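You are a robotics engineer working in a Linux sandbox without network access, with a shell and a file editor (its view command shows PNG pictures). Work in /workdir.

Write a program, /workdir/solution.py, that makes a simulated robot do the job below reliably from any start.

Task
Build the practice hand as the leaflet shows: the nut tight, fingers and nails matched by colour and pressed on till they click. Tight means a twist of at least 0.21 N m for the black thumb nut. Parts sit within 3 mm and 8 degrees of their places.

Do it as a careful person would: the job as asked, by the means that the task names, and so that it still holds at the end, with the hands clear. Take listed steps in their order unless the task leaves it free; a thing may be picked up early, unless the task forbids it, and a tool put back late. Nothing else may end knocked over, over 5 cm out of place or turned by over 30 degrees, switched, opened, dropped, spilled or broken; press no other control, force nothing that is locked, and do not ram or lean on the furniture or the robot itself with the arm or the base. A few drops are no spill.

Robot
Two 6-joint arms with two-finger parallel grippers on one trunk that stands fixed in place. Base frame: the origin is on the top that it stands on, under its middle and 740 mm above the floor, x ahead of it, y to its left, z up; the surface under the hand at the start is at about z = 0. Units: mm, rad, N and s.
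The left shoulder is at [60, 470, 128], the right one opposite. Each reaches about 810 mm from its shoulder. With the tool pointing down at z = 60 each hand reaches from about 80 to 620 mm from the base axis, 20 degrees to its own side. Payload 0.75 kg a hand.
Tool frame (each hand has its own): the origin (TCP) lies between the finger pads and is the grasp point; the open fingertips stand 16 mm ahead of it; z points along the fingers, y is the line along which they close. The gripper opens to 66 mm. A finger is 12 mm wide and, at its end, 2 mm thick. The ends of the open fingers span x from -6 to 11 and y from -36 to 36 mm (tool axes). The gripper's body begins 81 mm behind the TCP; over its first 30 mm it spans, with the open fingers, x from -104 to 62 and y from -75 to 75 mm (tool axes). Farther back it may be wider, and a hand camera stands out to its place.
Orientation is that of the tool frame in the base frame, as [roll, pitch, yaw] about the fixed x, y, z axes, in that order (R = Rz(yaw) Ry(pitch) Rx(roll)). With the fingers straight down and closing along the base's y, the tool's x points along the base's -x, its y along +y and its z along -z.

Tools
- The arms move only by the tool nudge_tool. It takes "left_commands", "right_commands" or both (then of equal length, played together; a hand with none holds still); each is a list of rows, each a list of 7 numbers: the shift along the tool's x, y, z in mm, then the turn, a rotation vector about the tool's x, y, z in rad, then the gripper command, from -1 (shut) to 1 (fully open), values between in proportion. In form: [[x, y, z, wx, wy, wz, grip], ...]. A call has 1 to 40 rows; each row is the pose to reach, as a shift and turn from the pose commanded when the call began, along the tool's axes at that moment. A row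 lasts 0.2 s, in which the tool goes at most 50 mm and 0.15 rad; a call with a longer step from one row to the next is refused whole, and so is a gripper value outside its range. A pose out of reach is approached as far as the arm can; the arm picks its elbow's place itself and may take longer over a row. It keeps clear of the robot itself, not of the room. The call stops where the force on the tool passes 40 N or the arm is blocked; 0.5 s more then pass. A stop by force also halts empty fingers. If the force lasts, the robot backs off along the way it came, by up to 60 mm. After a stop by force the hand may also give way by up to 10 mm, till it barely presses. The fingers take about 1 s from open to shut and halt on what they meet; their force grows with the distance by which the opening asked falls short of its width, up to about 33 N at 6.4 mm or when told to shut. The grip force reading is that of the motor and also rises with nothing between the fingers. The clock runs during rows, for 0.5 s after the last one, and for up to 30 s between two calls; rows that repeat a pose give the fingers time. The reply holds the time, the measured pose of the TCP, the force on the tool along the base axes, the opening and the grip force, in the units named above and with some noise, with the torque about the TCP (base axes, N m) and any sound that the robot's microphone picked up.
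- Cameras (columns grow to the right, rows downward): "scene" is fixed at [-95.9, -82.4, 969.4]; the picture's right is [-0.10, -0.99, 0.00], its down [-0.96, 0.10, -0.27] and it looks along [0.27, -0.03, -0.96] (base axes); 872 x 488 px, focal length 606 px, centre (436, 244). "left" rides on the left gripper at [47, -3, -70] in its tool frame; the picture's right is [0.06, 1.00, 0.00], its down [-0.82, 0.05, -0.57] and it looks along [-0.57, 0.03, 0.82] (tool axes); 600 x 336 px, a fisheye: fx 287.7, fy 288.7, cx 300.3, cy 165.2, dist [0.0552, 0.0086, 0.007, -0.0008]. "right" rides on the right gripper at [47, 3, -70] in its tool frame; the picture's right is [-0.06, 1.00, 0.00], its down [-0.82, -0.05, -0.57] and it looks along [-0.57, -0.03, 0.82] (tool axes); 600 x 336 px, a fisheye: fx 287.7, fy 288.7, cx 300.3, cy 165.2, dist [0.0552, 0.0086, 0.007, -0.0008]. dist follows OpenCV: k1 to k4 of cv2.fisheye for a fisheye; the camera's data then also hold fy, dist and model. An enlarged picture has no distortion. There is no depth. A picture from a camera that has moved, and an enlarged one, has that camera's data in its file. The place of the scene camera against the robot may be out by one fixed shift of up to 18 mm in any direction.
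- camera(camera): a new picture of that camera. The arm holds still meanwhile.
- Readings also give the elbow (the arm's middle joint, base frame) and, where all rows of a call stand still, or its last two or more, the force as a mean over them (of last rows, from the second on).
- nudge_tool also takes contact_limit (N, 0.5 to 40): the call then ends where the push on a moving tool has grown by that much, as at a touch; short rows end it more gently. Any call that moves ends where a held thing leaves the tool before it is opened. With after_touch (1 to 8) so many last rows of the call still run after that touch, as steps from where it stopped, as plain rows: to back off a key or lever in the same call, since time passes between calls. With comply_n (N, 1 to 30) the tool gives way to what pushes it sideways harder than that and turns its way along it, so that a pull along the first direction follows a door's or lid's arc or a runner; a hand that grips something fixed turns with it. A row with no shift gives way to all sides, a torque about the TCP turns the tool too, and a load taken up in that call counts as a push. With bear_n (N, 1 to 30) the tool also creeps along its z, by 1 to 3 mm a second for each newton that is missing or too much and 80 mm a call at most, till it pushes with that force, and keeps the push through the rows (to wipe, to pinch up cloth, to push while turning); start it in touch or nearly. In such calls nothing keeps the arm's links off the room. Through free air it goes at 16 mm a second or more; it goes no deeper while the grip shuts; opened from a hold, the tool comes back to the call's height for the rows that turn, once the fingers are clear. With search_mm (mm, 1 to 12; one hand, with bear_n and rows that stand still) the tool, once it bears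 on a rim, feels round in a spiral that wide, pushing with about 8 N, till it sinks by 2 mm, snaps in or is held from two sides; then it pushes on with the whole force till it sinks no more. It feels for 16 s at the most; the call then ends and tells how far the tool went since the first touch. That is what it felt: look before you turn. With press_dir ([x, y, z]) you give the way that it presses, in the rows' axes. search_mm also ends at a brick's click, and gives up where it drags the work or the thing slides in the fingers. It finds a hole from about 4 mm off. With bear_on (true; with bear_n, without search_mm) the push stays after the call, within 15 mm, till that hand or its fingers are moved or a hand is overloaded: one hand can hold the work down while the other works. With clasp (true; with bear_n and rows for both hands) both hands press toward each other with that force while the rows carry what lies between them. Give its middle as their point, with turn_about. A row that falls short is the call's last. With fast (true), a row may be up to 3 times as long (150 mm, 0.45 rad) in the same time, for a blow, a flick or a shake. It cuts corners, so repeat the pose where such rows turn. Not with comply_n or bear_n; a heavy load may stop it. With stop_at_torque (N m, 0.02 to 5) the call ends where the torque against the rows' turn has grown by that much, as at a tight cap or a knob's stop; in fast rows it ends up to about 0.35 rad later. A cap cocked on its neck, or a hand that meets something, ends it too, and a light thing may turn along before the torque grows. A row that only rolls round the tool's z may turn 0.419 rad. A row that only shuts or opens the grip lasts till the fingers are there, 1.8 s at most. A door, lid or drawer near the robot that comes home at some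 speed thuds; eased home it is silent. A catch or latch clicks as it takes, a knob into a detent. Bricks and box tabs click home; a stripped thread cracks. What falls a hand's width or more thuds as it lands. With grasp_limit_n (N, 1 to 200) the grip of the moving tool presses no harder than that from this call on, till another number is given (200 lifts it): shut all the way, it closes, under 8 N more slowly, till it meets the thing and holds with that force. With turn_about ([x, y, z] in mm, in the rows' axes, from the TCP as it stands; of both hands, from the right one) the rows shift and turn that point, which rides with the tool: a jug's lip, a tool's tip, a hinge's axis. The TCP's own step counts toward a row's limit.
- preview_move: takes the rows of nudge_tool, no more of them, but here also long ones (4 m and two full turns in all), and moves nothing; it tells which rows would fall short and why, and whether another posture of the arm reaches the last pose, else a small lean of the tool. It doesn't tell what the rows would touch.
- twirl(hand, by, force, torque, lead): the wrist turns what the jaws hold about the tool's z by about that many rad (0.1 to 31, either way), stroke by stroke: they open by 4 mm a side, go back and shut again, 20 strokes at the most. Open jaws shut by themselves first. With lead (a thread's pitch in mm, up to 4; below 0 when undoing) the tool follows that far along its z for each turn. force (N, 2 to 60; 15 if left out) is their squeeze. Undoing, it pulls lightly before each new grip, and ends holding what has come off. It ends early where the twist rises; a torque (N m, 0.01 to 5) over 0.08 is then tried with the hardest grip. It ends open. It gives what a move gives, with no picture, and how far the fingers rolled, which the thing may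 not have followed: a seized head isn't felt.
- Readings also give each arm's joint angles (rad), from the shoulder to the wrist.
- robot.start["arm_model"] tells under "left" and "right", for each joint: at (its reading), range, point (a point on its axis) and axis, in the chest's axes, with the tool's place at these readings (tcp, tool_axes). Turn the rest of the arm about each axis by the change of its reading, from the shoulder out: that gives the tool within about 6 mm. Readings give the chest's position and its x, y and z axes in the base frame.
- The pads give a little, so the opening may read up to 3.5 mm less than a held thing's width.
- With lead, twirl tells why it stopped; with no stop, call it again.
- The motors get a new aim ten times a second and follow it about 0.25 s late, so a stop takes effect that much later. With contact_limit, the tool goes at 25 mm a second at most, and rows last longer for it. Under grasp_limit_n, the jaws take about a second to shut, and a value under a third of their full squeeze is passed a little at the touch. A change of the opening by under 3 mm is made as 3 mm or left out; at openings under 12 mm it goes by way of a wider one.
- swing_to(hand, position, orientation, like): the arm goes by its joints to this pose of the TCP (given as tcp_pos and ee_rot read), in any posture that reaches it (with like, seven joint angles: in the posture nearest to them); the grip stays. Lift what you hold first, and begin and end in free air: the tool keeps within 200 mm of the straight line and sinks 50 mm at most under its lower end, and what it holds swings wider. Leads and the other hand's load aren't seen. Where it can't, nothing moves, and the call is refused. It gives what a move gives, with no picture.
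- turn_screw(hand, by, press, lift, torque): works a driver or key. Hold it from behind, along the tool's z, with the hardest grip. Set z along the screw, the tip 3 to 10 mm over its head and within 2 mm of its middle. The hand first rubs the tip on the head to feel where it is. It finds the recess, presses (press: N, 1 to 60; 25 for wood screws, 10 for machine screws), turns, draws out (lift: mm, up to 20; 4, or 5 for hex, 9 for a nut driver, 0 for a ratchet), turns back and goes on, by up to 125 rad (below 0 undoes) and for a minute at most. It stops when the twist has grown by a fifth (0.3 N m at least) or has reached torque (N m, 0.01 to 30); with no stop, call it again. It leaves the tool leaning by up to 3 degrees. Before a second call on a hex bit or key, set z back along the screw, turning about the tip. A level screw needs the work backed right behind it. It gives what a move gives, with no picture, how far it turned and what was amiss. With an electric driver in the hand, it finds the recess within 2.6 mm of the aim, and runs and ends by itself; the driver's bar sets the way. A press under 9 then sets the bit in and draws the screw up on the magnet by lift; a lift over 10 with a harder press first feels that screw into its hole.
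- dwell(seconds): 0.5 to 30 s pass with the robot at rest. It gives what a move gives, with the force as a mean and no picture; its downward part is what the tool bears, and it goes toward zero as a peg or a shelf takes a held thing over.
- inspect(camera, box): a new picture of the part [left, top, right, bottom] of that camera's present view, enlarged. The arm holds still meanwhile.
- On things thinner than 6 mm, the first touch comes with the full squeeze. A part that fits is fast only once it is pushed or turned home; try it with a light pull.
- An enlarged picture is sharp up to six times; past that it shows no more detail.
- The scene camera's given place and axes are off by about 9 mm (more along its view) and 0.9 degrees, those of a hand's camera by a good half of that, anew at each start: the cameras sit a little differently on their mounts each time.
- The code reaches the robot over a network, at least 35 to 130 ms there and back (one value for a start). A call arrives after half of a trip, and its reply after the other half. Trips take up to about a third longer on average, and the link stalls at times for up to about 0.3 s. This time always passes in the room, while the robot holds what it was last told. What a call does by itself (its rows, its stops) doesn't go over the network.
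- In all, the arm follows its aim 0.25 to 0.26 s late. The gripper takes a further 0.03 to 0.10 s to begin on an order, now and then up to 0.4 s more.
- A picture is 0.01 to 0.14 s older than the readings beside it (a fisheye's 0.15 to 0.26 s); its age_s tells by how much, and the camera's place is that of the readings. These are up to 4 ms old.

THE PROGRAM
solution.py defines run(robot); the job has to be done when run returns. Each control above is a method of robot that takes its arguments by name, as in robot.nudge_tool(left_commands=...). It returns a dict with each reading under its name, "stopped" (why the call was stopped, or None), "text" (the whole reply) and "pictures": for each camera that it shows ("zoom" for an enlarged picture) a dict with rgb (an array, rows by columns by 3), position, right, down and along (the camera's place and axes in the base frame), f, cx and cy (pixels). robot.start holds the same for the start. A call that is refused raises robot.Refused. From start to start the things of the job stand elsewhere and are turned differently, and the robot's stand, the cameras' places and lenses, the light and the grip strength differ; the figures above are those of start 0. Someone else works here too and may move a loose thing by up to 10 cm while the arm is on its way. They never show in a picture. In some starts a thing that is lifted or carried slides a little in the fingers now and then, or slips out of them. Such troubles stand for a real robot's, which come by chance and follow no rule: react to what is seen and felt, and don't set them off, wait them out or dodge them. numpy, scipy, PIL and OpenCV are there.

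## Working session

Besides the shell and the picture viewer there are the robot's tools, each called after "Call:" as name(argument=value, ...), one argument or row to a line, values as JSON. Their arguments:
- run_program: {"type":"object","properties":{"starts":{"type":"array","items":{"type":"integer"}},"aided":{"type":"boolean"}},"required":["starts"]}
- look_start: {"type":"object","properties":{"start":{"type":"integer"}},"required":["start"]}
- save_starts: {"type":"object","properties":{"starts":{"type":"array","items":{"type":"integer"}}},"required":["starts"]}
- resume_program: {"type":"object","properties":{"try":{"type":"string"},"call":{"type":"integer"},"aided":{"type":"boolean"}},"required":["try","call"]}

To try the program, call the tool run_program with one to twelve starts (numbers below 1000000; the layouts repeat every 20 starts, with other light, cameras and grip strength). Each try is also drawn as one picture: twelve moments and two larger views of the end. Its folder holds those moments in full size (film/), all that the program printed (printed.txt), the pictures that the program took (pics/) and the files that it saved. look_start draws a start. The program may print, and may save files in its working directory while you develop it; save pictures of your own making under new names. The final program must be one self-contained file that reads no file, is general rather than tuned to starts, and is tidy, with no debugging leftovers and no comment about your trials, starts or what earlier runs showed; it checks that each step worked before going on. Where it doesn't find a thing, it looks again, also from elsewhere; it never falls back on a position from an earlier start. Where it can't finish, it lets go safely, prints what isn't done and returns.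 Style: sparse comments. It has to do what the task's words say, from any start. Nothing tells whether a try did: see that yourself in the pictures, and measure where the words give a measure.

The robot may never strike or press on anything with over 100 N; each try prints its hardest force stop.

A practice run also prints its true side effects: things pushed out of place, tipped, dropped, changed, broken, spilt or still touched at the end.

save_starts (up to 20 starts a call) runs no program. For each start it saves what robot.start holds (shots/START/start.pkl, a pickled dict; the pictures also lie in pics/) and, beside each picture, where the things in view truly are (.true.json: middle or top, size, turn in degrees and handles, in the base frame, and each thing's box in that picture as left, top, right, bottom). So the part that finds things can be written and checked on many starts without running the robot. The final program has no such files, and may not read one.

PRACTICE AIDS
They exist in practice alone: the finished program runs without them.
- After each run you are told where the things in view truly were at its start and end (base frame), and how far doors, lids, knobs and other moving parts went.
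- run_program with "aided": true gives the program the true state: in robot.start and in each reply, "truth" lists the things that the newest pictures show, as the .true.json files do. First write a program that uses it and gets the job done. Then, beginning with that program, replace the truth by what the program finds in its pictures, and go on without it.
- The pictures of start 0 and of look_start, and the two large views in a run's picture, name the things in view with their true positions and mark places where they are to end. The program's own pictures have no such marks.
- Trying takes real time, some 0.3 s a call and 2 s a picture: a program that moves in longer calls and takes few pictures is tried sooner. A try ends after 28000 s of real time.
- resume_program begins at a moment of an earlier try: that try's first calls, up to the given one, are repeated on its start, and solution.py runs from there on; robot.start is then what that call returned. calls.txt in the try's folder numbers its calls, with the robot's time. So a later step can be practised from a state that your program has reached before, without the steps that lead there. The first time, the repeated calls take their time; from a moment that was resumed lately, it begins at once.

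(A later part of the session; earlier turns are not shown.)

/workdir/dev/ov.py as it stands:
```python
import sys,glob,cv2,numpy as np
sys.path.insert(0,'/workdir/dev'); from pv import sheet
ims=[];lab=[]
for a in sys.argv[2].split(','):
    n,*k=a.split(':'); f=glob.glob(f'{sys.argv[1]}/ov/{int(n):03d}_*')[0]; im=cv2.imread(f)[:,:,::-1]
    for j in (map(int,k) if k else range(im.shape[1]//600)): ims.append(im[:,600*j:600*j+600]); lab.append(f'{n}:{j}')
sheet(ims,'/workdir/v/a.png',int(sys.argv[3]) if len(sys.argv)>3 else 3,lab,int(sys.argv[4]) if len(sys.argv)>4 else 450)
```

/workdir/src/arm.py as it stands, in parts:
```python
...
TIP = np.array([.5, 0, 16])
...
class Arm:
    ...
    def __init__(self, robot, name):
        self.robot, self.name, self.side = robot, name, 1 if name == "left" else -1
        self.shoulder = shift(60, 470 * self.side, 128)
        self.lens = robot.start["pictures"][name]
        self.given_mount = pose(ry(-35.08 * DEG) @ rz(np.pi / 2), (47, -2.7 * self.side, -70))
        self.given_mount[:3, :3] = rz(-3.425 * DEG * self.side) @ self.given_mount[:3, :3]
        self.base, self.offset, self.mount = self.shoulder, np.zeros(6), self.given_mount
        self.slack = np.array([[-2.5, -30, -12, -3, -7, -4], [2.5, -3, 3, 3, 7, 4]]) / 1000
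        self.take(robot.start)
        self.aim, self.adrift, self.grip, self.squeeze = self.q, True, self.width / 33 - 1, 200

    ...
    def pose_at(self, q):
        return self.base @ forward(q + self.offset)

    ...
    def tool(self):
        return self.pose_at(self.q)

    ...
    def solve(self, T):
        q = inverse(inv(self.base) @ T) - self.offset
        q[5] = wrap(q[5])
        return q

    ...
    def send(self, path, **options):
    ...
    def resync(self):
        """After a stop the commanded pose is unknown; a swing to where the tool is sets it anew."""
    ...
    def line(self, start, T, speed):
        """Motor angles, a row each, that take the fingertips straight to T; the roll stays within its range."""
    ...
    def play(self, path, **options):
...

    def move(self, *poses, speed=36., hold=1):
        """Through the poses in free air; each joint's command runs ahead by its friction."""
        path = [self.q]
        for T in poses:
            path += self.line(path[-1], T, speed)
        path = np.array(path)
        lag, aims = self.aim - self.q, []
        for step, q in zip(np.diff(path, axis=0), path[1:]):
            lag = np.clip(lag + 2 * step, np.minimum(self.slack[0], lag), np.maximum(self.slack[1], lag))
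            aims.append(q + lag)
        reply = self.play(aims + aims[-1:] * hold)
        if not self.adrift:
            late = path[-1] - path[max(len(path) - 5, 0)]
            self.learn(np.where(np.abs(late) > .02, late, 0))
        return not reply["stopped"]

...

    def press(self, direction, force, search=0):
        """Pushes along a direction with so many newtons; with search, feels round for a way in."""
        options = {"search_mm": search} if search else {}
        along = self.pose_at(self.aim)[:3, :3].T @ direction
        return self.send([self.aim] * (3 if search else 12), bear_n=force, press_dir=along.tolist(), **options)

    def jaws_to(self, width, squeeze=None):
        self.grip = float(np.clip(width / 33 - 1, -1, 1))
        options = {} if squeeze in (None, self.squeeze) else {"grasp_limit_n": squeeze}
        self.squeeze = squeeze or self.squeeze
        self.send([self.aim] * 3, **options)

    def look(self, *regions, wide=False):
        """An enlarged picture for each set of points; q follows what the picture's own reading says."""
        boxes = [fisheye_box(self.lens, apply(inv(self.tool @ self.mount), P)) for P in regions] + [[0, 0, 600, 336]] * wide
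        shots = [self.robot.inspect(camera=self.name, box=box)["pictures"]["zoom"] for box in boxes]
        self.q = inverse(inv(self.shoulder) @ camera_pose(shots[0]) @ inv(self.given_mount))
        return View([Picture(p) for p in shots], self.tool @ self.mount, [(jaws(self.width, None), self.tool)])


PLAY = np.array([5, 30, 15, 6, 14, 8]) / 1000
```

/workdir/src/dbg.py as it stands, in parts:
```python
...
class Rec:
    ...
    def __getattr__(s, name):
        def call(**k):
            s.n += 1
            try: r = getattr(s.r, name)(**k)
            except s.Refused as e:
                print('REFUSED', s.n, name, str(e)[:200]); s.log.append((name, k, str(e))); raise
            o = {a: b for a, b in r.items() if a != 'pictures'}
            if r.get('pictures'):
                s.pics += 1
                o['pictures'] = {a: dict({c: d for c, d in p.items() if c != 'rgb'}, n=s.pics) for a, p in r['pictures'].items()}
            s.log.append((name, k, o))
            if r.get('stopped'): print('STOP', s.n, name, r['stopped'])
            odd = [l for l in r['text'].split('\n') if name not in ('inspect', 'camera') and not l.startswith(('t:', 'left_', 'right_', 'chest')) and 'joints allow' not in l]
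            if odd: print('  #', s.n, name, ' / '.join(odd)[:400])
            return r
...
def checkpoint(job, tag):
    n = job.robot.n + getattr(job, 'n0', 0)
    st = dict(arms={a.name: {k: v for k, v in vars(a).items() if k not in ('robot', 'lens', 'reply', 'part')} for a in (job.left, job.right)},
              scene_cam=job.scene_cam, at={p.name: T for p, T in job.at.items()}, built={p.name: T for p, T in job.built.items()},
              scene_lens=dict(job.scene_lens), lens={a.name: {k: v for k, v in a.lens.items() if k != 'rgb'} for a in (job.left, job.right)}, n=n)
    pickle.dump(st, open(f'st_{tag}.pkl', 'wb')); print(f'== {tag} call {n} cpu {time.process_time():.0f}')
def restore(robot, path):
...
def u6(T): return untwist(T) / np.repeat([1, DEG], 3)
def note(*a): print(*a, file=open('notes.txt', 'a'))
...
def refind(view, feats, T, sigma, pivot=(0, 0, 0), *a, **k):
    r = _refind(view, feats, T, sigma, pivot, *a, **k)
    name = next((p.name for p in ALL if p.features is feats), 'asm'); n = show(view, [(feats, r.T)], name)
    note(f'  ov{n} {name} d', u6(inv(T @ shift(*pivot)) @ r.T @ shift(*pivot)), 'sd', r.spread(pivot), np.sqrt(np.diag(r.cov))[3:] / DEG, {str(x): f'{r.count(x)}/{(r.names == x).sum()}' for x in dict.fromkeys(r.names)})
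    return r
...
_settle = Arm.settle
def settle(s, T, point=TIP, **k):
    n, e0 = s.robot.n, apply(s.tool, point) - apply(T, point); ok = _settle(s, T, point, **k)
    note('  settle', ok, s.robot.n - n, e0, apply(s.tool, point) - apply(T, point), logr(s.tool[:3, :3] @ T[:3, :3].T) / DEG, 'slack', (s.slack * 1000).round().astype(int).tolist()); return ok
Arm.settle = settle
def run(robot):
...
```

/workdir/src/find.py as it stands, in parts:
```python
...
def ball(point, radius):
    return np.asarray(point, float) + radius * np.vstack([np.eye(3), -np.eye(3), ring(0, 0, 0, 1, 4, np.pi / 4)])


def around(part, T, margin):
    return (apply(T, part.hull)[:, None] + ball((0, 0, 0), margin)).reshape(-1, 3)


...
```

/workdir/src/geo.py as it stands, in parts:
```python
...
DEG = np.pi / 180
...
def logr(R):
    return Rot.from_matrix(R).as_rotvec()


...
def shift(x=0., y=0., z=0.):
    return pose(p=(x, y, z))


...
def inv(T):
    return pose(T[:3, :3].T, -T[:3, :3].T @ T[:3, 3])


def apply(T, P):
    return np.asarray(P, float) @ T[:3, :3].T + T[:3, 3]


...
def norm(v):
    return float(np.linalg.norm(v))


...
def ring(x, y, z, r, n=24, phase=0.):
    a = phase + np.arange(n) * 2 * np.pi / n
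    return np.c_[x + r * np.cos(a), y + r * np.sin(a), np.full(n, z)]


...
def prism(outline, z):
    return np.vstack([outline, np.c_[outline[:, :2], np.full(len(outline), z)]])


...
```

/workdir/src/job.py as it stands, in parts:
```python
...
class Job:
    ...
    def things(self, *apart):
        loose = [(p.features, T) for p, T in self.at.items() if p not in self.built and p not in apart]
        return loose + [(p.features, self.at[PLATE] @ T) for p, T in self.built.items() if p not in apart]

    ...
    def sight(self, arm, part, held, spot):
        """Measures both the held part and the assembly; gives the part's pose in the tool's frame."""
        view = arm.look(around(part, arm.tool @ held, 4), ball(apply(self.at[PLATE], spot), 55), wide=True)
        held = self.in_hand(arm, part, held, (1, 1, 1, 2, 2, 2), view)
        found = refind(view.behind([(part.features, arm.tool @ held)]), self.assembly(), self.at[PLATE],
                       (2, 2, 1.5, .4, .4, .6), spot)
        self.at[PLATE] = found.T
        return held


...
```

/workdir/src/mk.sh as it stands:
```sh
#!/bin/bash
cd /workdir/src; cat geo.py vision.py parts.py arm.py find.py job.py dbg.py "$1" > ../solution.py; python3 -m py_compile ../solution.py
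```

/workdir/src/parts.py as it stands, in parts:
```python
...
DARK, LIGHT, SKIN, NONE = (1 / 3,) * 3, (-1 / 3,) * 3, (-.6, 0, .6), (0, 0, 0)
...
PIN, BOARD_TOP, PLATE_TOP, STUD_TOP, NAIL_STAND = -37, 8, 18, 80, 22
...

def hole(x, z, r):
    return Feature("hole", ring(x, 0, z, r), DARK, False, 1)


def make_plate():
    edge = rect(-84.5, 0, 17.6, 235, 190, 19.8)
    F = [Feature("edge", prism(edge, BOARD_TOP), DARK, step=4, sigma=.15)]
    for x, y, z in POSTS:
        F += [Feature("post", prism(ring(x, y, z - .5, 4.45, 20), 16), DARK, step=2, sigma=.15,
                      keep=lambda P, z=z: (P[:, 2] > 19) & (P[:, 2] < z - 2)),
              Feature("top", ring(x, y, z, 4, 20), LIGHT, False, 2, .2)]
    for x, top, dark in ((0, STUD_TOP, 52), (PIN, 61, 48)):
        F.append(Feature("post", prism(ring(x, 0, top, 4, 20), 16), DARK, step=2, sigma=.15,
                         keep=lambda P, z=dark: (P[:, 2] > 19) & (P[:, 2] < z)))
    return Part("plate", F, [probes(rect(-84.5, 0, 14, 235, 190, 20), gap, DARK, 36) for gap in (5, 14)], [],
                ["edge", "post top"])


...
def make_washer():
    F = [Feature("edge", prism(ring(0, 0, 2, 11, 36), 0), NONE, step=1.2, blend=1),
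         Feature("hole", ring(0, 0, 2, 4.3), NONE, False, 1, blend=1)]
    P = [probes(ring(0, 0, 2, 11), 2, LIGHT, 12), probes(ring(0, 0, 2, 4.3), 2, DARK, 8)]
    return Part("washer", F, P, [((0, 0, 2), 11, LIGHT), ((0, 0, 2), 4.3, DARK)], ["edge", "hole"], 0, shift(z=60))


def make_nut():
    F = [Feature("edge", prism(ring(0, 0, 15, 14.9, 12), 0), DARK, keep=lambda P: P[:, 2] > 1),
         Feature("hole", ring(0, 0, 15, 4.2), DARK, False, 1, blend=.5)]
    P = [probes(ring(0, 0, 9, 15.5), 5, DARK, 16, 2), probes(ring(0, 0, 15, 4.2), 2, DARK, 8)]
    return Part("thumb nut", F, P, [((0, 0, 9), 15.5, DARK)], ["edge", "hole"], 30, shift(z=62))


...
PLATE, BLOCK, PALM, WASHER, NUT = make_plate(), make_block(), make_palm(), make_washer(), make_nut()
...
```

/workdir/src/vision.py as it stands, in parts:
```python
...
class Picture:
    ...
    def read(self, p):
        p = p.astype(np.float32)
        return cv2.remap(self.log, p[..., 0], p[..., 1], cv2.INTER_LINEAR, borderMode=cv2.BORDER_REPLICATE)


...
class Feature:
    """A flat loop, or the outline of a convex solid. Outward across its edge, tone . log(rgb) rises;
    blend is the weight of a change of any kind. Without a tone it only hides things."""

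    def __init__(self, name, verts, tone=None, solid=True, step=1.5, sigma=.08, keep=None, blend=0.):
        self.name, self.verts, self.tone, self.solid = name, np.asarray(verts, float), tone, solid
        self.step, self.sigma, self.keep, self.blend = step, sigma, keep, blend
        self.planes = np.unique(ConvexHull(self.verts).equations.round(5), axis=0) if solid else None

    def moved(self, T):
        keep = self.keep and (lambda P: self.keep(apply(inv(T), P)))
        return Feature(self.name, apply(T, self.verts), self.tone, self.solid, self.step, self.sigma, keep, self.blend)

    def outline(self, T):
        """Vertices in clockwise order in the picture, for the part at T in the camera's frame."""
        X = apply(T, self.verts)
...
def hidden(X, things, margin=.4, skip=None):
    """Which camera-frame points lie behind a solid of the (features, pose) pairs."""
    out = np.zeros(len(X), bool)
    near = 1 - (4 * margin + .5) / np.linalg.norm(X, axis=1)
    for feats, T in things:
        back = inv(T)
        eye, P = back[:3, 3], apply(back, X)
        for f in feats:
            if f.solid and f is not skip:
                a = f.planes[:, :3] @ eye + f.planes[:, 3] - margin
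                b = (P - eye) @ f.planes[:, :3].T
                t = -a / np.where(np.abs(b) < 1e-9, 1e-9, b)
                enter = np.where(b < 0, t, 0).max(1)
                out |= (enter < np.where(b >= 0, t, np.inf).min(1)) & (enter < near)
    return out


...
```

```bash
cd /workdir/src; python3 - <<'E'
s=open('arm.py').read()
a=s.index('    def move(self, *poses'); b=s.index('    def press(')
new='''    def move(self, *poses, speed=36., hold=1, free=True):
        """Through the poses; each joint's command runs ahead by its friction, which moves in free air measure."""
        path = [self.q]
        for T in poses:
            path += self.line(path[-1], T, speed)
        path = np.array(path)
        lag, aims = np.clip(self.aim - self.q, *self.slack), []
        for step, q in zip(np.diff(path, axis=0), path[1:]):
            lag = np.clip(lag + 2 * step, *self.slack)
            aims.append(q + lag)
        reply = self.play(aims + aims[-1:] * hold)
        if free and hold and not self.adrift:
            late = path[-1] - path[max(len(path) - 5, 0)]
            self.learn(np.where(np.abs(late) > .02, np.sign(late), 0))
        return not reply["stopped"]

    def learn(self, way):
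        surprise = np.clip(self.aim - self.q - np.where(way > 0, self.slack[1], self.slack[0]), -PLAY, PLAY) * np.abs(way)
        self.slack = self.slack + surprise * np.where([way < 0, way > 0], .5, .3)
        width = np.clip(self.slack[1] - self.slack[0], .6 * PLAY, 1.6 * PLAY)
        self.slack = np.where(way > 0, [self.slack[1] - width, self.slack[1]], [self.slack[0], self.slack[0] + width])

    def nod(self, point):
        """The shoulder's turn, and the shift of a point of the tool, that go with sinking by 1 mm."""
        d = apply(self.pose_at(self.q + SHOULDER / 1000), point) - apply(self.tool, point)
        return SHOULDER / 1000 / -d[2], d / -d[2]

    def miss(self, T, point):
        """How far to the side the point would arrive if the shoulder alone took it to T, and its height over T."""
        e = apply(self.tool, point) - apply(T, point)
        return norm(e + self.nod(point)[1] * e[2]), e[2]

    def settle(self, T, point=TIP, above=0., within=1., tries=12):
        """The joints move in jerks, so the tool comes down again and again until it stands well over T."""
        goal = self.solve(T) - above * self.nod(point)[0]
        back = self.solve(shift(z=7) @ T) - self.solve(T)
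        way = np.where(back < 0, 1, -1)
        back -= .003 * way
        for k in range(tries):
            near, far = np.where(way > 0, self.slack[::-1], self.slack)
            if self.play([goal + back + far] * 2 + [goal + near + back * s for s in (1, .6, .3, 0, 0)])["stopped"]:
                return False
            self.learn(way)
            side, height = self.miss(T, point)
            if side < within * (1 + k / 8) and abs(height - above) < 2 and \\
                    norm(logr(self.pose_at(goal)[:3, :3].T @ self.tool[:3, :3])) < .7 * DEG:
                return True
        return False

    def dip(self, T, point=TIP, **options):
        """Down to the height of T by the shoulder alone; friction holds the other joints."""
        turn = self.nod(point)[0] * self.miss(T, point)[1]
        quarter = (self.slack[1] - self.slack[0]) / 3
        lag = np.where(SHOULDER, self.slack[1], np.clip(self.aim - self.q, self.slack[0] + quarter, self.slack[1] - quarter))
        return self.send([self.q + lag + turn * s for s in (0, .2, .4, .6, .8, 1, 1)], **options)

'''
s=s[:a]+new+s[b:]
s=s.replace('PLAY = np.array([5, 30, 15, 6, 14, 8]) / 1000\n','PLAY, SHOULDER = np.array([5, 30, 15, 6, 12, 8]) / 1000, np.array([0, 1, 0, 0, 0, 0])\n')
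s=s.replace('self.slack = np.array([[-2.5, -30, -12, -3, -7, -4], [2.5, -3, 3, 3, 7, 4]]) / 1000','self.slack = np.array([[-2.5, -34, -15, -3, -4, -4], [2.5, -4, 0, 3, 8, 4]]) / 1000')
open('arm.py','w').write(s)
s=open('dbg.py').read()
a=s.index('def settle(s, T'); b=s.index('Arm.settle = settle')
s=s[:a]+'''def settle(s, T, point=TIP, *a, **k):
    n = s.robot.n; ok = _settle(s, T, point, *a, **k)
    note('  settle', ok, s.robot.n - n, np.array(s.miss(T, point)), logr(s.tool[:3, :3] @ T[:3, :3].T) / DEG, 'slack', (s.slack * 1000).round().astype(int).tolist()); return ok
'''+s[b:]
s=s.replace("and 'joints allow' not in l]","and 'joints allow' not in l and not l.startswith(('stops so far', 'stopped in row'))]").replace("print('STOP', s.n, name, r['stopped'])","print('STOP', s.n, name, r['stopped'][:110])")
open('dbg.py','w').write(s)
E
cat > t_palm2.py <<'E'
def test(robot):
    job = restore(robot, '/workdir/runs/012_start9/st_hover.pkl'); arm = job.left
    held, home = pickle.load(open('/workdir/runs/012_start9/held.pkl','rb'))
    at = lambda z, x=0, y=0: job.at[PLATE] @ shift(x, y, z) @ home @ inv(held)
    st = lambda t: note(t, u6(inv(job.at[PLATE]) @ arm.tool @ held @ inv(home) @ shift(z=38)), arm.force, arm.reply['t'])
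    point = apply(held @ inv(home), (0,0,38))
    arm.slack = np.array([[-2.5, -34, -15, -3, -4, -4], [2.5, -4, 0, 3, 8, 4]]) / 1000
    for x, y in ((0,0),(0,0),(.7,0),(-.7,0),(0,.7),(0,-.7),(1.4,0),(-1.4,0),(0,1.4),(0,-1.4),(0,0)):
        arm.move(at(56), free=False); arm.settle(at(42), point, 4, 1)
        held = job.sight(arm, PALM, held, (0,0,60))
        arm.settle(at(42, x, y), point, 3.5, .35); st(f'hover {x} {y}')
        arm.dip(at(36), point); st('   dipped')
    for z in (28, 18, 8, -2):
        arm.move(at(z), speed=4, free=False); st(z)
    arm.jaws_to(64); st('open')
    arm.move(shift(z=70) @ arm.tool); arm.resync()
    view = arm.look(around(PALM, job.at[PLATE] @ home, 20))
    r = refind(view, PALM.features, job.at[PLATE] @ home, (2,2,2,1,1,2))
    job.built[PALM] = home
    checkpoint(job, 'palm')
E
./mk.sh t_palm2.py
```

```text
(no output)
```

Call:
resume_program(
  try="012_start9",
  call=120,
)

```text
start 9: the program ran to its end; ended at 378 s after 138 calls; force stops 0; side effects: none; picture: runs/017_start9/film.png
truly, at the start (base frame, mm): black trainer plate middle [231.0, -41.0, 44.0], turned -90.0 degrees; pink wrist block middle [110.0, 251.0, 18.0], turned -155.0 degrees; practice palm middle [275.0, 179.0, 19.0], turned -90.0 degrees; wrist washer middle [233.0, 94.0, 17.0], turned -90.0 degrees; black thumb nut middle [163.0, 93.0, 16.0], turned -90.0 degrees; practice thumb middle [287.0, -198.0, 16.0], turned 58.0 degrees; index finger middle [131.0, -207.0, 16.0], turned 24.0 degrees; middle finger middle [340.0, -211.0, 16.0], turned 8.0 degrees; ring finger middle [183.0, -209.0, 16.0], turned -8.0 degrees; little finger middle [235.0, -200.0, 16.0], turned -24.0 degrees; blue false nail middle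 [185.0, -304.0, 22.0], turned 58.0 degrees; green false nail middle [339.0, -302.0, 22.0], turned 24.0 degrees; yellow false nail middle [235.0, -302.0, 22.0], turned 8.0 degrees; orange false nail middle [288.0, -301.0, 22.0], turned -8.0 degrees; pink false nail middle [133.0, -304.0, 22.0], turned -24.0 degrees; teal face towel middle [375.0, 419.0, 22.0], its own corners [[468.0, 492.0, 5.0], [379.0, 391.0, 3.0], [439.0, 387.0, 14.0], [277.0, 532.0, 3.0]], 24% lying open
truly, at the end (base frame, mm): black trainer plate middle [232.0, -40.0, 44.0], turned -89.0 degrees; pink wrist block middle [298.0, -40.0, 28.0], turned 91.0 degrees; practice palm middle [265.0, -32.0, 49.0], turned -89.0 degrees; wrist washer middle [233.0, 94.0, 17.0], turned -90.0 degrees; black thumb nut middle [163.0, 93.0, 16.0], turned -90.0 degrees; practice thumb middle [287.0, -198.0, 16.0], turned 58.0 degrees; index finger middle [132.0, -207.0, 16.0], turned 24.0 degrees; middle finger middle [340.0, -210.0, 16.0], turned 8.0 degrees; ring finger middle [183.0, -209.0, 16.0], turned -8.0 degrees; little finger middle [235.0, -200.0, 16.0], turned -24.0 degrees; blue false nail middle [185.0, -304.0, 22.0], turned 58.0 degrees; green false nail middle [339.0, -302.0, 22.0], turned 24.0 degrees; yellow false nail middle [235.0, -302.0, 22.0], turned 8.0 degrees; orange false nail middle [288.0, -301.0, 22.0], turned -8.0 degrees; pink false nail middle [133.0, -304.0, 22.0], turned -24.0 degrees; hand parts board middle [234.0, -41.0, 11.0], turned -90.0 degrees
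== palm call 258 cpu 5
```

```bash
cd /workdir; grep -v 'palm d' runs/017_start9/notes.txt | cut -c1-130; tail -1 runs/017_start9/notes.txt
```

```text
  settle True 4 [0.47 3.65] [-0.28  0.07  0.08] slack [[-3, -39, -18, -1, -1, -1], [2, -12, -5, 6, 10, 6]]
  ov2 asm d [-0.13  0.82 -0.09  0.    0.07  0.27] sd [0.1  0.25 0.19] [0.13 0.07 0.06] {'edge': '80/80'}
  settle True 2 [0.26 1.86] [-0.19 -0.16  0.03] slack [[-3, -41, -17, -1, -1, -1], [2, -16, -3, 6, 10, 6]]
hover 0 0 [-0.17 -0.3  81.86 -0.2  -0.15  0.03] [ 3.9 -9.8  3.1] 189.5
   dipped [-0.44  0.52 80.62  0.12 -0.15  0.04] [-0.7  5.   2.3] 191.5
  settle True 1 [0.78 3.43] [-0.25 -0.05  0.14] slack [[-3, -42, -16, -1, -3, -1], [2, -17, -2, 6, 9, 6]]
  ov4 asm d [-0.03  0.03 -0.04 -0.02 -0.05 -0.01] sd [0.11 0.26 0.24] [0.13 0.08 0.06] {'edge': '81/81'}
  settle True 5 [0.49 4.37] [-0.39 -0.09 -0.06] slack [[-4, -42, -19, 0, 0, -3], [2, -18, -7, 7, 10, 5]]
hover 0 0 [ 0.25  0.1  84.37 -0.39 -0.08 -0.06] [  3.6 -10.5   3.5] 205.0
   dipped [-0.18  0.32 81.28 -0.12  0.05 -0.08] [-0.8  2.3  1.5] 207.0
  settle True 1 [0.9  5.84] [-0.55 -0.1   0.02] slack [[-4, -43, -17, 0, -3, -4], [2, -18, -3, 8, 9, 4]]
  ov6 asm d [ 0.14  0.55 -0.52  0.07  0.09  0.02] sd [0.1  0.25 0.18] [0.14 0.07 0.06] {'edge': '81/81'}
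  settle True 3 [0.25 2.34] [-0.37 -0.06 -0.07] slack [[-4, -41, -20, 0, 3, -5], [1, -16, -9, 7, 12, 3]]
hover 0.7 0 [ 0.81  0.04 82.34 -0.38 -0.05 -0.07] [ 4.3 -9.9  2.5] 216.6
   dipped [ 0.59  0.82 81.42 -0.11 -0.17 -0.02] [-4.9 11.6  0.3] 218.6
  settle True 1 [0.25 2.31] [-0.12 -0.12  0.06] slack [[-4, -42, -20, -1, 2, -5], [2, -17, -8, 7, 11, 4]]
  ov8 asm d [-0.19 -0.72  0.95 -0.07 -0.08 -0.01] sd [0.11 0.28 0.25] [0.14 0.09 0.07] {'edge': '80/80'}
  settle True 7 [0.35 1.62] [-0.25 -0.16 -0.29] slack [[-3, -42, -23, -2, 4, -2], [2, -18, -13, 4, 13, 5]]
hover -0.7 0 [-1.01 -0.12 81.62 -0.25 -0.15 -0.29] [  5.2 -13.    2.7] 236.2
   dipped [-0.91  0.57 80.35 -0.04 -0.09 -0.2 ] [-4.2 14.  -2. ] 238.2
  settle True 2 [0.91 4.49] [-0.53 -0.2   0.1 ] slack [[-3, -43, -19, -2, 0, -1], [2, -19, -7, 4, 11, 6]]
  ov10 asm d [ 0.12  0.05 -0.26 -0.02  0.01  0.  ] sd [0.1  0.26 0.21] [0.14 0.08 0.06] {'edge': '81/81'}
  settle True 7 [0.57 2.78] [-0.52 -0.01 -0.03] slack [[-3, -43, -18, -2, 0, -2], [2, -19, -6, 5, 10, 5]]
hover 0 0.7 [-0.41  0.15 82.78 -0.52  0.   -0.03] [ 3.3 -7.9  2.2] 257.7
   dipped [-0.41  0.76 80.91 -0.25  0.07  0.02] [-1.7  7.  -0.1] 259.7
  settle True 1 [0.58 2.13] [-0.23 -0.15 -0.2 ] slack [[-4, -43, -20, -2, 2, -3], [2, -19, -8, 5, 11, 5]]
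  ov12 asm d [-0.2  -0.13  0.13  0.02  0.02  0.01] sd [0.11 0.26 0.24] [0.13 0.08 0.06] {'edge': '81/82'}
  settle True 6 [0.39 4.41] [-0.39 -0.07  0.12] slack [[-5, -38, -16, 1, -4, -7], [1, -10, -1, 9, 8, 2]]
hover 0 -0.7 [ 0.24 -0.69 84.41 -0.39 -0.06  0.12] [ 1.6 -5.4  4. ] 275.5
   dipped [-0.6   0.78 74.44  0.41 -0.03  0.01] [-2.   7.8  0. ] 277.5
  settle True 2 [0.95 3.  ] [-0.28 -0.31  0.13] slack [[-2, -39, -19, -2, -2, -2], [3, -12, -7, 5, 9, 5]]
  ov14 asm d [ 0.17  0.89 -0.28  0.02 -0.04  0.14] sd [0.11 0.27 0.24] [0.13 0.09 0.07] {'edge': '81/81'}
  settle True 4 [0.18 4.75] [-0.31  0.06  0.06] slack [[-4, -40, -19, 1, -1, -3], [2, -14, -7, 9, 10, 5]]
hover 1.4 0 [ 1.35 -0.32 84.75 -0.31  0.07  0.06] [ 3.  -7.5  3.2] 291.1
   dipped [ 1.44 -0.11 80.69  0.02  0.09 -0.01] [ 1.2 -3.8  4.1] 293.1
  settle True 3 [0.78 3.5 ] [-0.36 -0.18  0.01] slack [[-3, -46, -15, -1, -6, -3], [2, -24, 0, 6, 7, 4]]
  ov16 asm d [-0.12 -0.4   0.34 -0.02 -0.03 -0.02] sd [0.11 0.27 0.24] [0.13 0.09 0.06] {'edge': '82/82'}
  settle True 11 [0.44 1.66] [-0.19 -0.26  0.03] slack [[-2, -36, -20, -3, 1, 0], [3, -8, -9, 3, 11, 6]]
hover -1.4 0 [-1.66  0.18 81.66 -0.2  -0.25  0.03] [ 3.2 -6.6  3.4] 322.7
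   dipped [-1.81  0.88 80.63  0.07 -0.3   0.02] [-6.1 18.6  0. ] 324.7
  settle True 3 [0.2  2.41] [-0.03 -0.    0.09] slack [[-3, -42, -19, -2, -1, -2], [2, -18, -6, 4, 10, 5]]
  ov18 asm d [0.1  0.39 0.11 0.03 0.04 0.03] sd [0.1  0.27 0.25] [0.13 0.09 0.06] {'edge': '82/82'}
  settle True 4 [0.23 3.83] [-0.49  0.05 -0.  ] slack [[-3, -42, -20, -1, 0, -4], [2, -18, -8, 6, 10, 4]]
hover 0 1.4 [ 0.04  0.86 83.82 -0.49  0.06 -0.  ] [  3.5 -10.8   2.7] 340.4
   dipped [-0.55  0.96 80.56 -0.23  0.07 -0.03] [-0.8  2.9  0.2] 342.4
  settle True 1 [0.53 5.76] [-0.33 -0.06 -0.01] slack [[-3, -42, -19, -1, -3, -6], [2, -17, -6, 7, 9, 3]]
  ov20 asm d [ 0.05  0.02 -0.26 -0.01  0.    0.  ] sd [0.11 0.27 0.25] [0.13 0.09 0.06] {'edge': '82/103'}
  settle True 4 [0.3  4.95] [-0.4  -0.25  0.07] slack [[-2, -35, -20, -3, -1, 1], [3, -6, -9, 3, 10, 7]]
hover 0 -1.4 [ 0.18 -2.1  84.95 -0.41 -0.24  0.07] [ 1. -1.  3.] 354.3
   dipped [-0.53 -0.86 74.52  0.6   0.2   0.14] [-1.3  4.8  1.3] 356.3
  settle True 2 [0.84 3.5 ] [-0.23  0.07 -0.11] slack [[-3, -38, -19, -2, -1, -3], [2, -11, -7, 5, 10, 5]]
  ov22 asm d [ 0.1   0.03  0.09  0.01 -0.01  0.02] sd [0.1  0.28 0.25] [0.14 0.09 0.06] {'edge': '81/81'}
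  settle True 2 [0.21 4.68] [-0.27  0.1  -0.02] slack [[-3, -39, -18, -1, -3, -5], [2, -12, -5, 6, 9, 3]]
hover 0 0 [-0.09 -0.32 84.68 -0.27  0.11 -0.02] [ 2.9 -9.1  3.8] 365.9
   dipped [-0.52  0.69 77.05  0.48  0.31 -0.05] [-1.6  6.4  0.5] 367.9
28 [ 0.56 -0.19 66.36 -0.01 -0.12 -0.02] [ 3.3 -7.4  3.9] 369.7
18 [-0.03  0.11 58.75 -0.32 -0.16  0.38] [ 3.3 -5.   3.3] 371.3
8 [ 0.37 -0.78 49.07 -0.39 -0.12 -0.12] [ 0.9 -3.1  4.1] 373.1
-2 [ 0.28 -0.38 39.68 -0.4  -0.23 -0.13] [ 2.4 -4.9  4.3] 374.9
open [-0.   -0.39 39.39 -0.39 -0.29 -0.25] [-1.26  5.66  1.87] 376.3
  ov23 palm d [ 0.62  0.13  1.37 -0.03 -0.07 -0.25] sd [0.09 0.06 0.28] [0.12 0.11 0.03] {'hole': '46/56', 'edge': '68/125', 'peg': '112/122', 'tab': '105/124'}
```

```bash
cd /workdir; python3 dev/ov.py runs/017_start9 22:0,22:1,22:2,23:0 4 420
```

```text
(no output)
```

View /workdir/v/a.png

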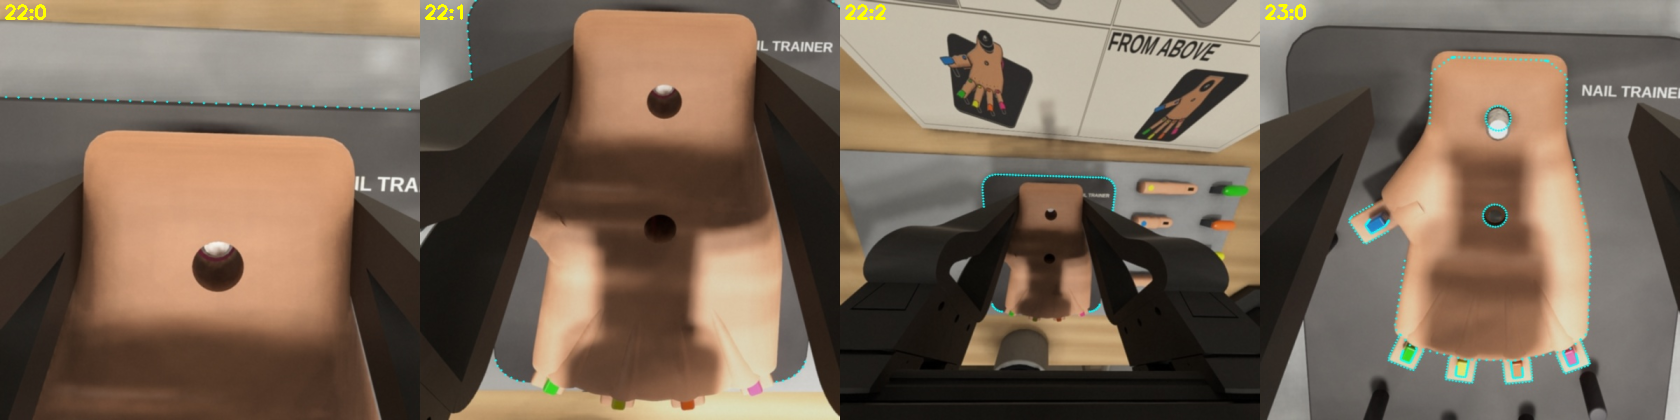

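```bash
cd /workdir; ls runs/017_start9/ov | tail -3; ls runs/009_start9/ov; python3 - <<'E'
import cv2,numpy as np,glob
def crop(f,i,c,r):
    im=cv2.imread(f); im=im[:, i*600:(i+1)*600]
    return cv2.resize(im[c[1]-r:c[1]+r,c[0]-r:c[0]+r],(400,400),interpolation=cv2.INTER_CUBIC)
a=[crop('runs/017_start9/ov/022_asm.jpg',0,(311,375),50),crop('runs/017_start9/ov/020_asm.jpg',0,(311,375),50),crop('runs/017_start9/ov/023_palm.jpg',0,(340,175),40)]
f=sorted(glob.glob('runs/009_start9/ov/*'))
a.append(cv2.resize(cv2.imread(f[-1])[:,:600],(400,400)))
b=[cv2.resize(cv2.imread(x)[:,:600],(400,400)) for x in [g for g in f if 'asm' in g][:4]]
cv2.imwrite('v/a.png',np.vstack([np.hstack(a),np.hstack(b)]))
E
```

```text
021_palm.jpg
022_asm.jpg
023_palm.jpg
001_pink_block.jpg
002_pink_block.jpg
003_pink_block.jpg
004_pink_block.jpg
005_asm.jpg
006_pink_block.jpg
007_asm.jpg
008_pink_block.jpg
009_asm.jpg
010_pink_block.jpg
011_asm.jpg
012_pink_block.jpg
013_asm.jpg
014_pink_block.jpg
```

View /workdir/v/a.png

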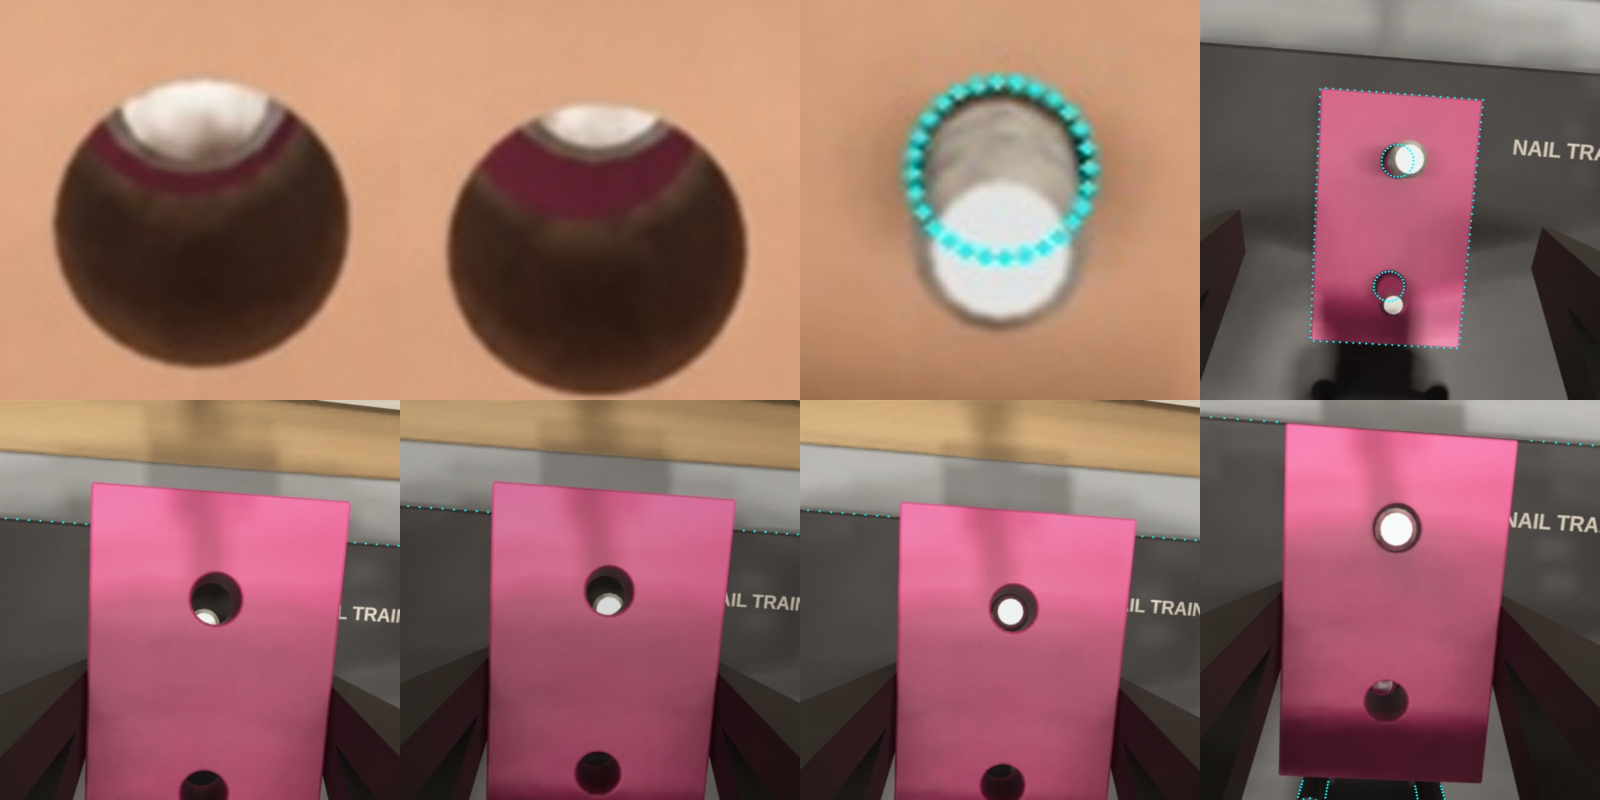

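```bash
cd /workdir/src; python3 - <<'E'
s=open('vision.py').read()
s=s.replace('''    blend is the weight of a change of any kind. Without a tone it only hides things."""

    def __init__(self, name, verts, tone=None, solid=True, step=1.5, sigma=.08, keep=None, blend=0.):
        self.name, self.verts, self.tone, self.solid = name, np.asarray(verts, float), tone, solid
        self.step, self.sigma, self.keep, self.blend = step, sigma, keep, blend''','''    blend is the weight of a change of any kind. Without a tone it only hides things.
    bore is the radius of a hole that goes from the loop right through the part."""

    def __init__(self, name, verts, tone=None, solid=True, step=1.5, sigma=.08, keep=None, blend=0., bore=0.):
        self.name, self.verts, self.tone, self.solid = name, np.asarray(verts, float), tone, solid
        self.step, self.sigma, self.keep, self.blend, self.bore = step, sigma, keep, blend, bore''')
s=s.replace('''        eye, P = back[:3, 3], apply(back, X)
        for f in feats:
            if f.solid and f is not skip:''','''        eye, P = back[:3, 3], apply(back, X)
        blocked = np.ones(len(X), bool)
        for f in (f for f in feats if f.bore):
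            middle = f.verts.mean(0)
            passes = [eye + (P - eye) * np.minimum((z - eye[2]) / (P[:, 2:] - eye[2] - 1e-9), 1) for z in (0, middle[2])]
            blocked &= np.linalg.norm((passes - middle)[..., :2], axis=2).max(0) > f.bore - margin
        for f in feats:
            if f.solid and f is not skip:''')
s=s.replace("out |= (enter < np.where(b >= 0, t, np.inf).min(1)) & (enter < near)","out |= blocked & (enter < np.where(b >= 0, t, np.inf).min(1)) & (enter < near)")
open('vision.py','w').write(s)
s=open('parts.py').read()
s=s.replace('''def hole(x, z, r):
    return Feature("hole", ring(x, 0, z, r), DARK, False, 1)''','''def hole(x, z, r, tone=DARK, blend=0.):
    return Feature("hole", ring(x, 0, z, r), tone, False, 1, blend=blend, bore=r)''')
s=s.replace('''    for x, top, dark in ((0, STUD_TOP, 52), (PIN, 61, 48)):
        F.append(Feature("post", prism(ring(x, 0, top, 4, 20), 16), DARK, step=2, sigma=.15,
                         keep=lambda P, z=dark: (P[:, 2] > 19) & (P[:, 2] < z)))''','''    for x, top, dark, r in ((0, STUD_TOP, 52, 2.9), (PIN, 61, 48, 2.4)):
        F += [Feature("post", prism(ring(x, 0, top - 1, 4, 20), 16), DARK, step=2, sigma=.15,
                      keep=lambda P, z=dark: (P[:, 2] > 19) & (P[:, 2] < z)),
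              Feature("stud" if x == 0 else "pin", ring(x, 0, top, r), LIGHT, False, .6)]''')
s=s.replace('Feature("hole", ring(0, 0, 2, 4.3), NONE, False, 1, blend=1)]','hole(0, 2, 4.3, NONE, 1)]')
s=s.replace('Feature("hole", ring(0, 0, 15, 4.2), DARK, False, 1, blend=.5)]','hole(0, 15, 4.2, DARK, .5)]')
open('parts.py','w').write(s)
s=open('job.py').read()
s=s.replace("view = arm.look(around(part, arm.tool @ held, 4), ball(apply(self.at[PLATE], spot), 55), wide=True)","view = arm.look(around(part, arm.tool @ held, 4), ball(apply(self.at[PLATE], spot), 22), wide=True)")
open('job.py','w').write(s)
E
cat > t_palm2.py <<'E'
def test(robot):
    job = restore(robot, '/workdir/runs/012_start9/st_hover.pkl'); arm = job.left
    held, home = pickle.load(open('/workdir/runs/012_start9/held.pkl','rb'))
    at = lambda z, x=0, y=0: job.at[PLATE] @ shift(x, y, z) @ home @ inv(held)
    st = lambda t: note(t, u6(inv(job.at[PLATE]) @ arm.tool @ held @ inv(home) @ shift(z=38)), arm.force, arm.reply['t'])
    point = apply(held @ inv(home), (0,0,38))
    arm.slack = np.array([[-2.5, -34, -15, -3, -4, -4], [2.5, -4, 0, 3, 8, 4]]) / 1000
    arm.move(at(66), free=False)
    for k in range(8):
        arm.settle(at(54), point, 3.5, 3); e = apply(arm.tool, point); w = arm.nod(point)[1]; q = arm.q
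        arm.dip(at(50), point); d = apply(arm.tool, point) - e; note('   free', d + w * d[2], d[2], (arm.q - q) * 1000)
    for x, y in ((0,0),(0,0),(.7,0),(-.7,0),(0,.7),(0,-.7),(1.4,0),(-1.4,0),(0,1.4),(0,-1.4),(0,0)):
        arm.move(at(56), free=False); arm.settle(at(42), point, 3, 1)
        held = job.sight(arm, PALM, held, (0,0,80))
        arm.settle(at(42, x, y), point, 3.5, .35); st(f'hover {x} {y}')
        arm.dip(at(35), point); st('   dipped')
E
./mk.sh t_palm2.py
```

```text
(no output)
```

Call:
resume_program(
  try="012_start9",
  call=120,
)

```text
start 9: the program ran to its end; ended at 379 s after 137 calls; force stops 0; side effects: ph palm is still touched; ph palm does not stay where it was left; picture: runs/018_start9/film.png
truly, at the start (base frame, mm): black trainer plate middle [231.0, -41.0, 44.0], turned -90.0 degrees; pink wrist block middle [110.0, 251.0, 18.0], turned -155.0 degrees; practice palm middle [275.0, 179.0, 19.0], turned -90.0 degrees; wrist washer middle [233.0, 94.0, 17.0], turned -90.0 degrees; black thumb nut middle [163.0, 93.0, 16.0], turned -90.0 degrees; practice thumb middle [287.0, -198.0, 16.0], turned 58.0 degrees; index finger middle [131.0, -207.0, 16.0], turned 24.0 degrees; middle finger middle [340.0, -211.0, 16.0], turned 8.0 degrees; ring finger middle [183.0, -209.0, 16.0], turned -8.0 degrees; little finger middle [235.0, -200.0, 16.0], turned -24.0 degrees; blue false nail middle [185.0, -304.0, 22.0], turned 58.0 degrees; green false nail middle [339.0, -302.0, 22.0], turned 24.0 degrees; yellow false nail middle [235.0, -302.0, 22.0], turned 8.0 degrees; orange false nail middle [288.0, -301.0, 22.0], turned -8.0 degrees; pink false nail middle [133.0, -304.0, 22.0], turned -24.0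 degrees; teal face towel middle [375.0, 419.0, 22.0], its own corners [[468.0, 492.0, 5.0], [379.0, 391.0, 3.0], [439.0, 387.0, 14.0], [277.0, 532.0, 3.0]], 24% lying open
truly, at the end (base frame, mm): black trainer plate middle [231.0, -40.0, 44.0], turned -89.0 degrees; pink wrist block middle [298.0, -40.0, 28.0], turned 91.0 degrees; practice palm middle [264.0, -31.0, 88.0], turned -89.0 degrees; wrist washer middle [233.0, 94.0, 17.0], turned -90.0 degrees; black thumb nut middle [163.0, 93.0, 16.0], turned -90.0 degrees; practice thumb middle [287.0, -198.0, 16.0], turned 58.0 degrees; index finger middle [131.0, -207.0, 16.0], turned 24.0 degrees; middle finger middle [340.0, -210.0, 16.0], turned 8.0 degrees; ring finger middle [183.0, -209.0, 16.0], turned -8.0 degrees; little finger middle [235.0, -200.0, 16.0], turned -24.0 degrees; blue false nail middle [185.0, -304.0, 22.0], turned 58.0 degrees; green false nail middle [339.0, -302.0, 22.0], turned 24.0 degrees; yellow false nail middle [235.0, -302.0, 22.0], turned 8.0 degrees; orange false nail middle [288.0, -301.0, 22.0], turned -8.0 degrees; pink false nail middle [133.0, -304.0, 22.0], turned -24.0 degrees; hand parts board middle [234.0, -41.0, 11.0], turned -90.0 degrees
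```

```bash
cd /workdir; grep -v 'palm d\|settle' runs/018_start9/notes.txt | cut -c1-150
```

```text
   free [-0.22  1.08  0.  ] -4.586479298033595 [-0.84  8.24  0.19  2.61  5.2  -1.45]
   free [-0.05  1.01  0.  ] -3.3586521169855246 [ 0.35  1.73  7.76  0.77 -3.33  0.76]
   free [-0.23  0.21  0.  ] -0.4248039503768837 [ 0.47 -0.3   1.35 -2.09 -0.39  2.37]
   free [ 0.01 -0.24  0.  ] -0.6015305562460469 [-0.13  1.1   0.05  0.13 -1.05 -0.52]
   free [-0.38  0.95  0.  ] -2.180388956380881 [ 0.18  0.24  6.2  -0.62 -1.49 -0.03]
   free [-0.27  0.71  0.  ] -0.6637880546230974 [-0.43 -0.56  3.19  1.    0.59 -1.5 ]
   free [-0.12  0.03  0.  ] -1.1317215472636946 [ 0.63  0.02  3.18 -1.98 -3.12  0.86]
   free [-0.18  0.53  0.  ] -0.36661243425959356 [-0.37  0.32  0.62  0.81  2.16 -0.86]
  ov2 asm d [ 0.01  0.83  0.26 -0.07 -0.01  0.27] sd [0.07 0.09 0.15] [0.06 0.04 0.08] {'edge': '84/84', 'stud': '12/12'}
hover 0 0 [ 0.3  -0.76 83.34 -0.55 -0.4   0.07] [ 3.6 -7.   3.3] 238.5
   dipped [-0.85  0.34 74.84  0.39 -0.14  0.15] [-2.1  6.7  0.9] 240.5
  ov4 asm d [-0.36 -0.12  0.11 -0.01 -0.04 -0.02] sd [0.07 0.1  0.16] [0.06 0.05 0.08] {'edge': '83/84', 'stud': '11/11'}
hover 0 0 [ 0.51 -0.38 84.87 -0.33 -0.09 -0.21] [  3.4 -10.1   2.9] 260.0
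   dipped [ 1.   -0.29 81.1  -0.07 -0.08 -0.18] [ 2.2 -4.3  3.7] 262.0
  ov6 asm d [-0.    0.21  0.27  0.01 -0.01  0.01] sd [0.07 0.11 0.17] [0.07 0.05 0.08] {'edge': '81/81', 'stud': '10/10'}
hover 0.7 0 [ 0.82 -0.15 82.93 -0.27 -0.08  0.02] [ 2.1 -3.  -0.1] 269.6
   dipped [ 0.45  0.6  81.41  0.09 -0.08  0.17] [-2.9 10.4 -0.5] 271.6
  ov8 asm d [ 0.08  0.05  0.1  -0.01 -0.01 -0.  ] sd [0.07 0.11 0.17] [0.07 0.05 0.08] {'edge': '81/81', 'stud': '10/10'}
hover -0.7 0 [-0.79 -0.23 84.5  -0.55 -0.25 -0.38] [ 4.  -8.1  4.2] 283.1
   dipped [-0.69  0.18 78.3   0.03 -0.24 -0.23] [ 1.  -2.3  3.2] 285.1
  ov10 asm d [ 0.12 -0.02 -0.63  0.01  0.02 -0.03] sd [0.07 0.11 0.16] [0.07 0.05 0.08] {'edge': '82/82', 'stud': '10/10'}
hover 0 0.7 [ 0.29  0.27 83.56 -0.21 -0.2  -0.2 ] [  4.5 -10.8   2.6] 296.7
   dipped [ 0.19  0.93 81.51  0.17 -0.13 -0.16] [ 1.1 -2.9  3.2] 298.7
  ov12 asm d [-0.13 -0.1   0.2   0.   -0.    0.01] sd [0.07 0.11 0.17] [0.07 0.05 0.08] {'edge': '82/82', 'stud': '10/10'}
hover 0 -0.7 [ 0.25 -1.1  84.84 -0.52 -0.    0.34] [ 3.  -7.4  4. ] 310.3
   dipped [-0.33 -1.04 78.44 -0.14  0.19  0.21] [-2.9  7.4 -1.3] 312.3
  ov14 asm d [-0.    0.01  0.09  0.02  0.    0.04] sd [0.07 0.11 0.16] [0.07 0.05 0.08] {'edge': '82/82', 'stud': '10/10'}
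hover 1.4 0 [ 1.33  0.09 82.39 -0.43 -0.16  0.28] [  5.8 -13.2   2.1] 321.9
   dipped [ 0.92  0.91 81.13 -0.17 -0.04  0.39] [-4.6 15.4 -3.4] 323.9
  ov16 asm d [-0.11 -0.1  -0.08 -0.01  0.03 -0.  ] sd [0.07 0.14 0.17] [0.08 0.05 0.08] {'edge': '82/82', 'stud': '8/8'}
hover -1.4 0 [-1.15 -0.61 85.44 -0.54 -0.41  0.14] [ 4.5 -9.   3.5] 343.4
   dipped [-0.48  0.49 80.23  0.2  -0.27  0.32] [-6.4 19.7 -3.5] 345.4
  ov18 asm d [ 0.25  0.25  0.22  0.02 -0.02 -0.02] sd [0.07 0.12 0.17] [0.07 0.05 0.08] {'edge': '81/81', 'stud': '9/9'}
hover 0 1.4 [ 0.11  1.01 81.72 -0.18 -0.14 -0.03] [  4.5 -10.6   2.4] 353.0
   dipped [-0.14  2.25 80.71  0.19 -0.13  0.12] [-7.  20.8 -3.4] 355.0
  ov20 asm d [-0.11 -0.2  -0.16  0.    0.01 -0.01] sd [0.08 0.2  0.17] [0.09 0.05 0.08] {'edge': '82/115', 'stud': '6/6'}
hover 0 -1.4 [ 0.02 -2.2  85.12 -0.46 -0.03 -0.18] [ 2.3 -3.3  3.8] 367.0
   dipped [-0.95 -0.64 73.04  0.66  0.3  -0.09] [-0.2  1.7  1.7] 369.0
  ov22 asm d [ 0.07  0.74  0.06 -0.01 -0.02  0.2 ] sd [0.07 0.14 0.16] [0.08 0.05 0.08] {'edge': '82/116', 'stud': '8/8'}
hover 0 0 [ 0.33 -0.12 82.93 -0.07 -0.01  0.01] [ 3.7 -6.7  3. ] 376.9
   dipped [-0.13  0.21 76.47  0.46  0.18  0.02] [-1.1  4.5  1.4] 378.9
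```

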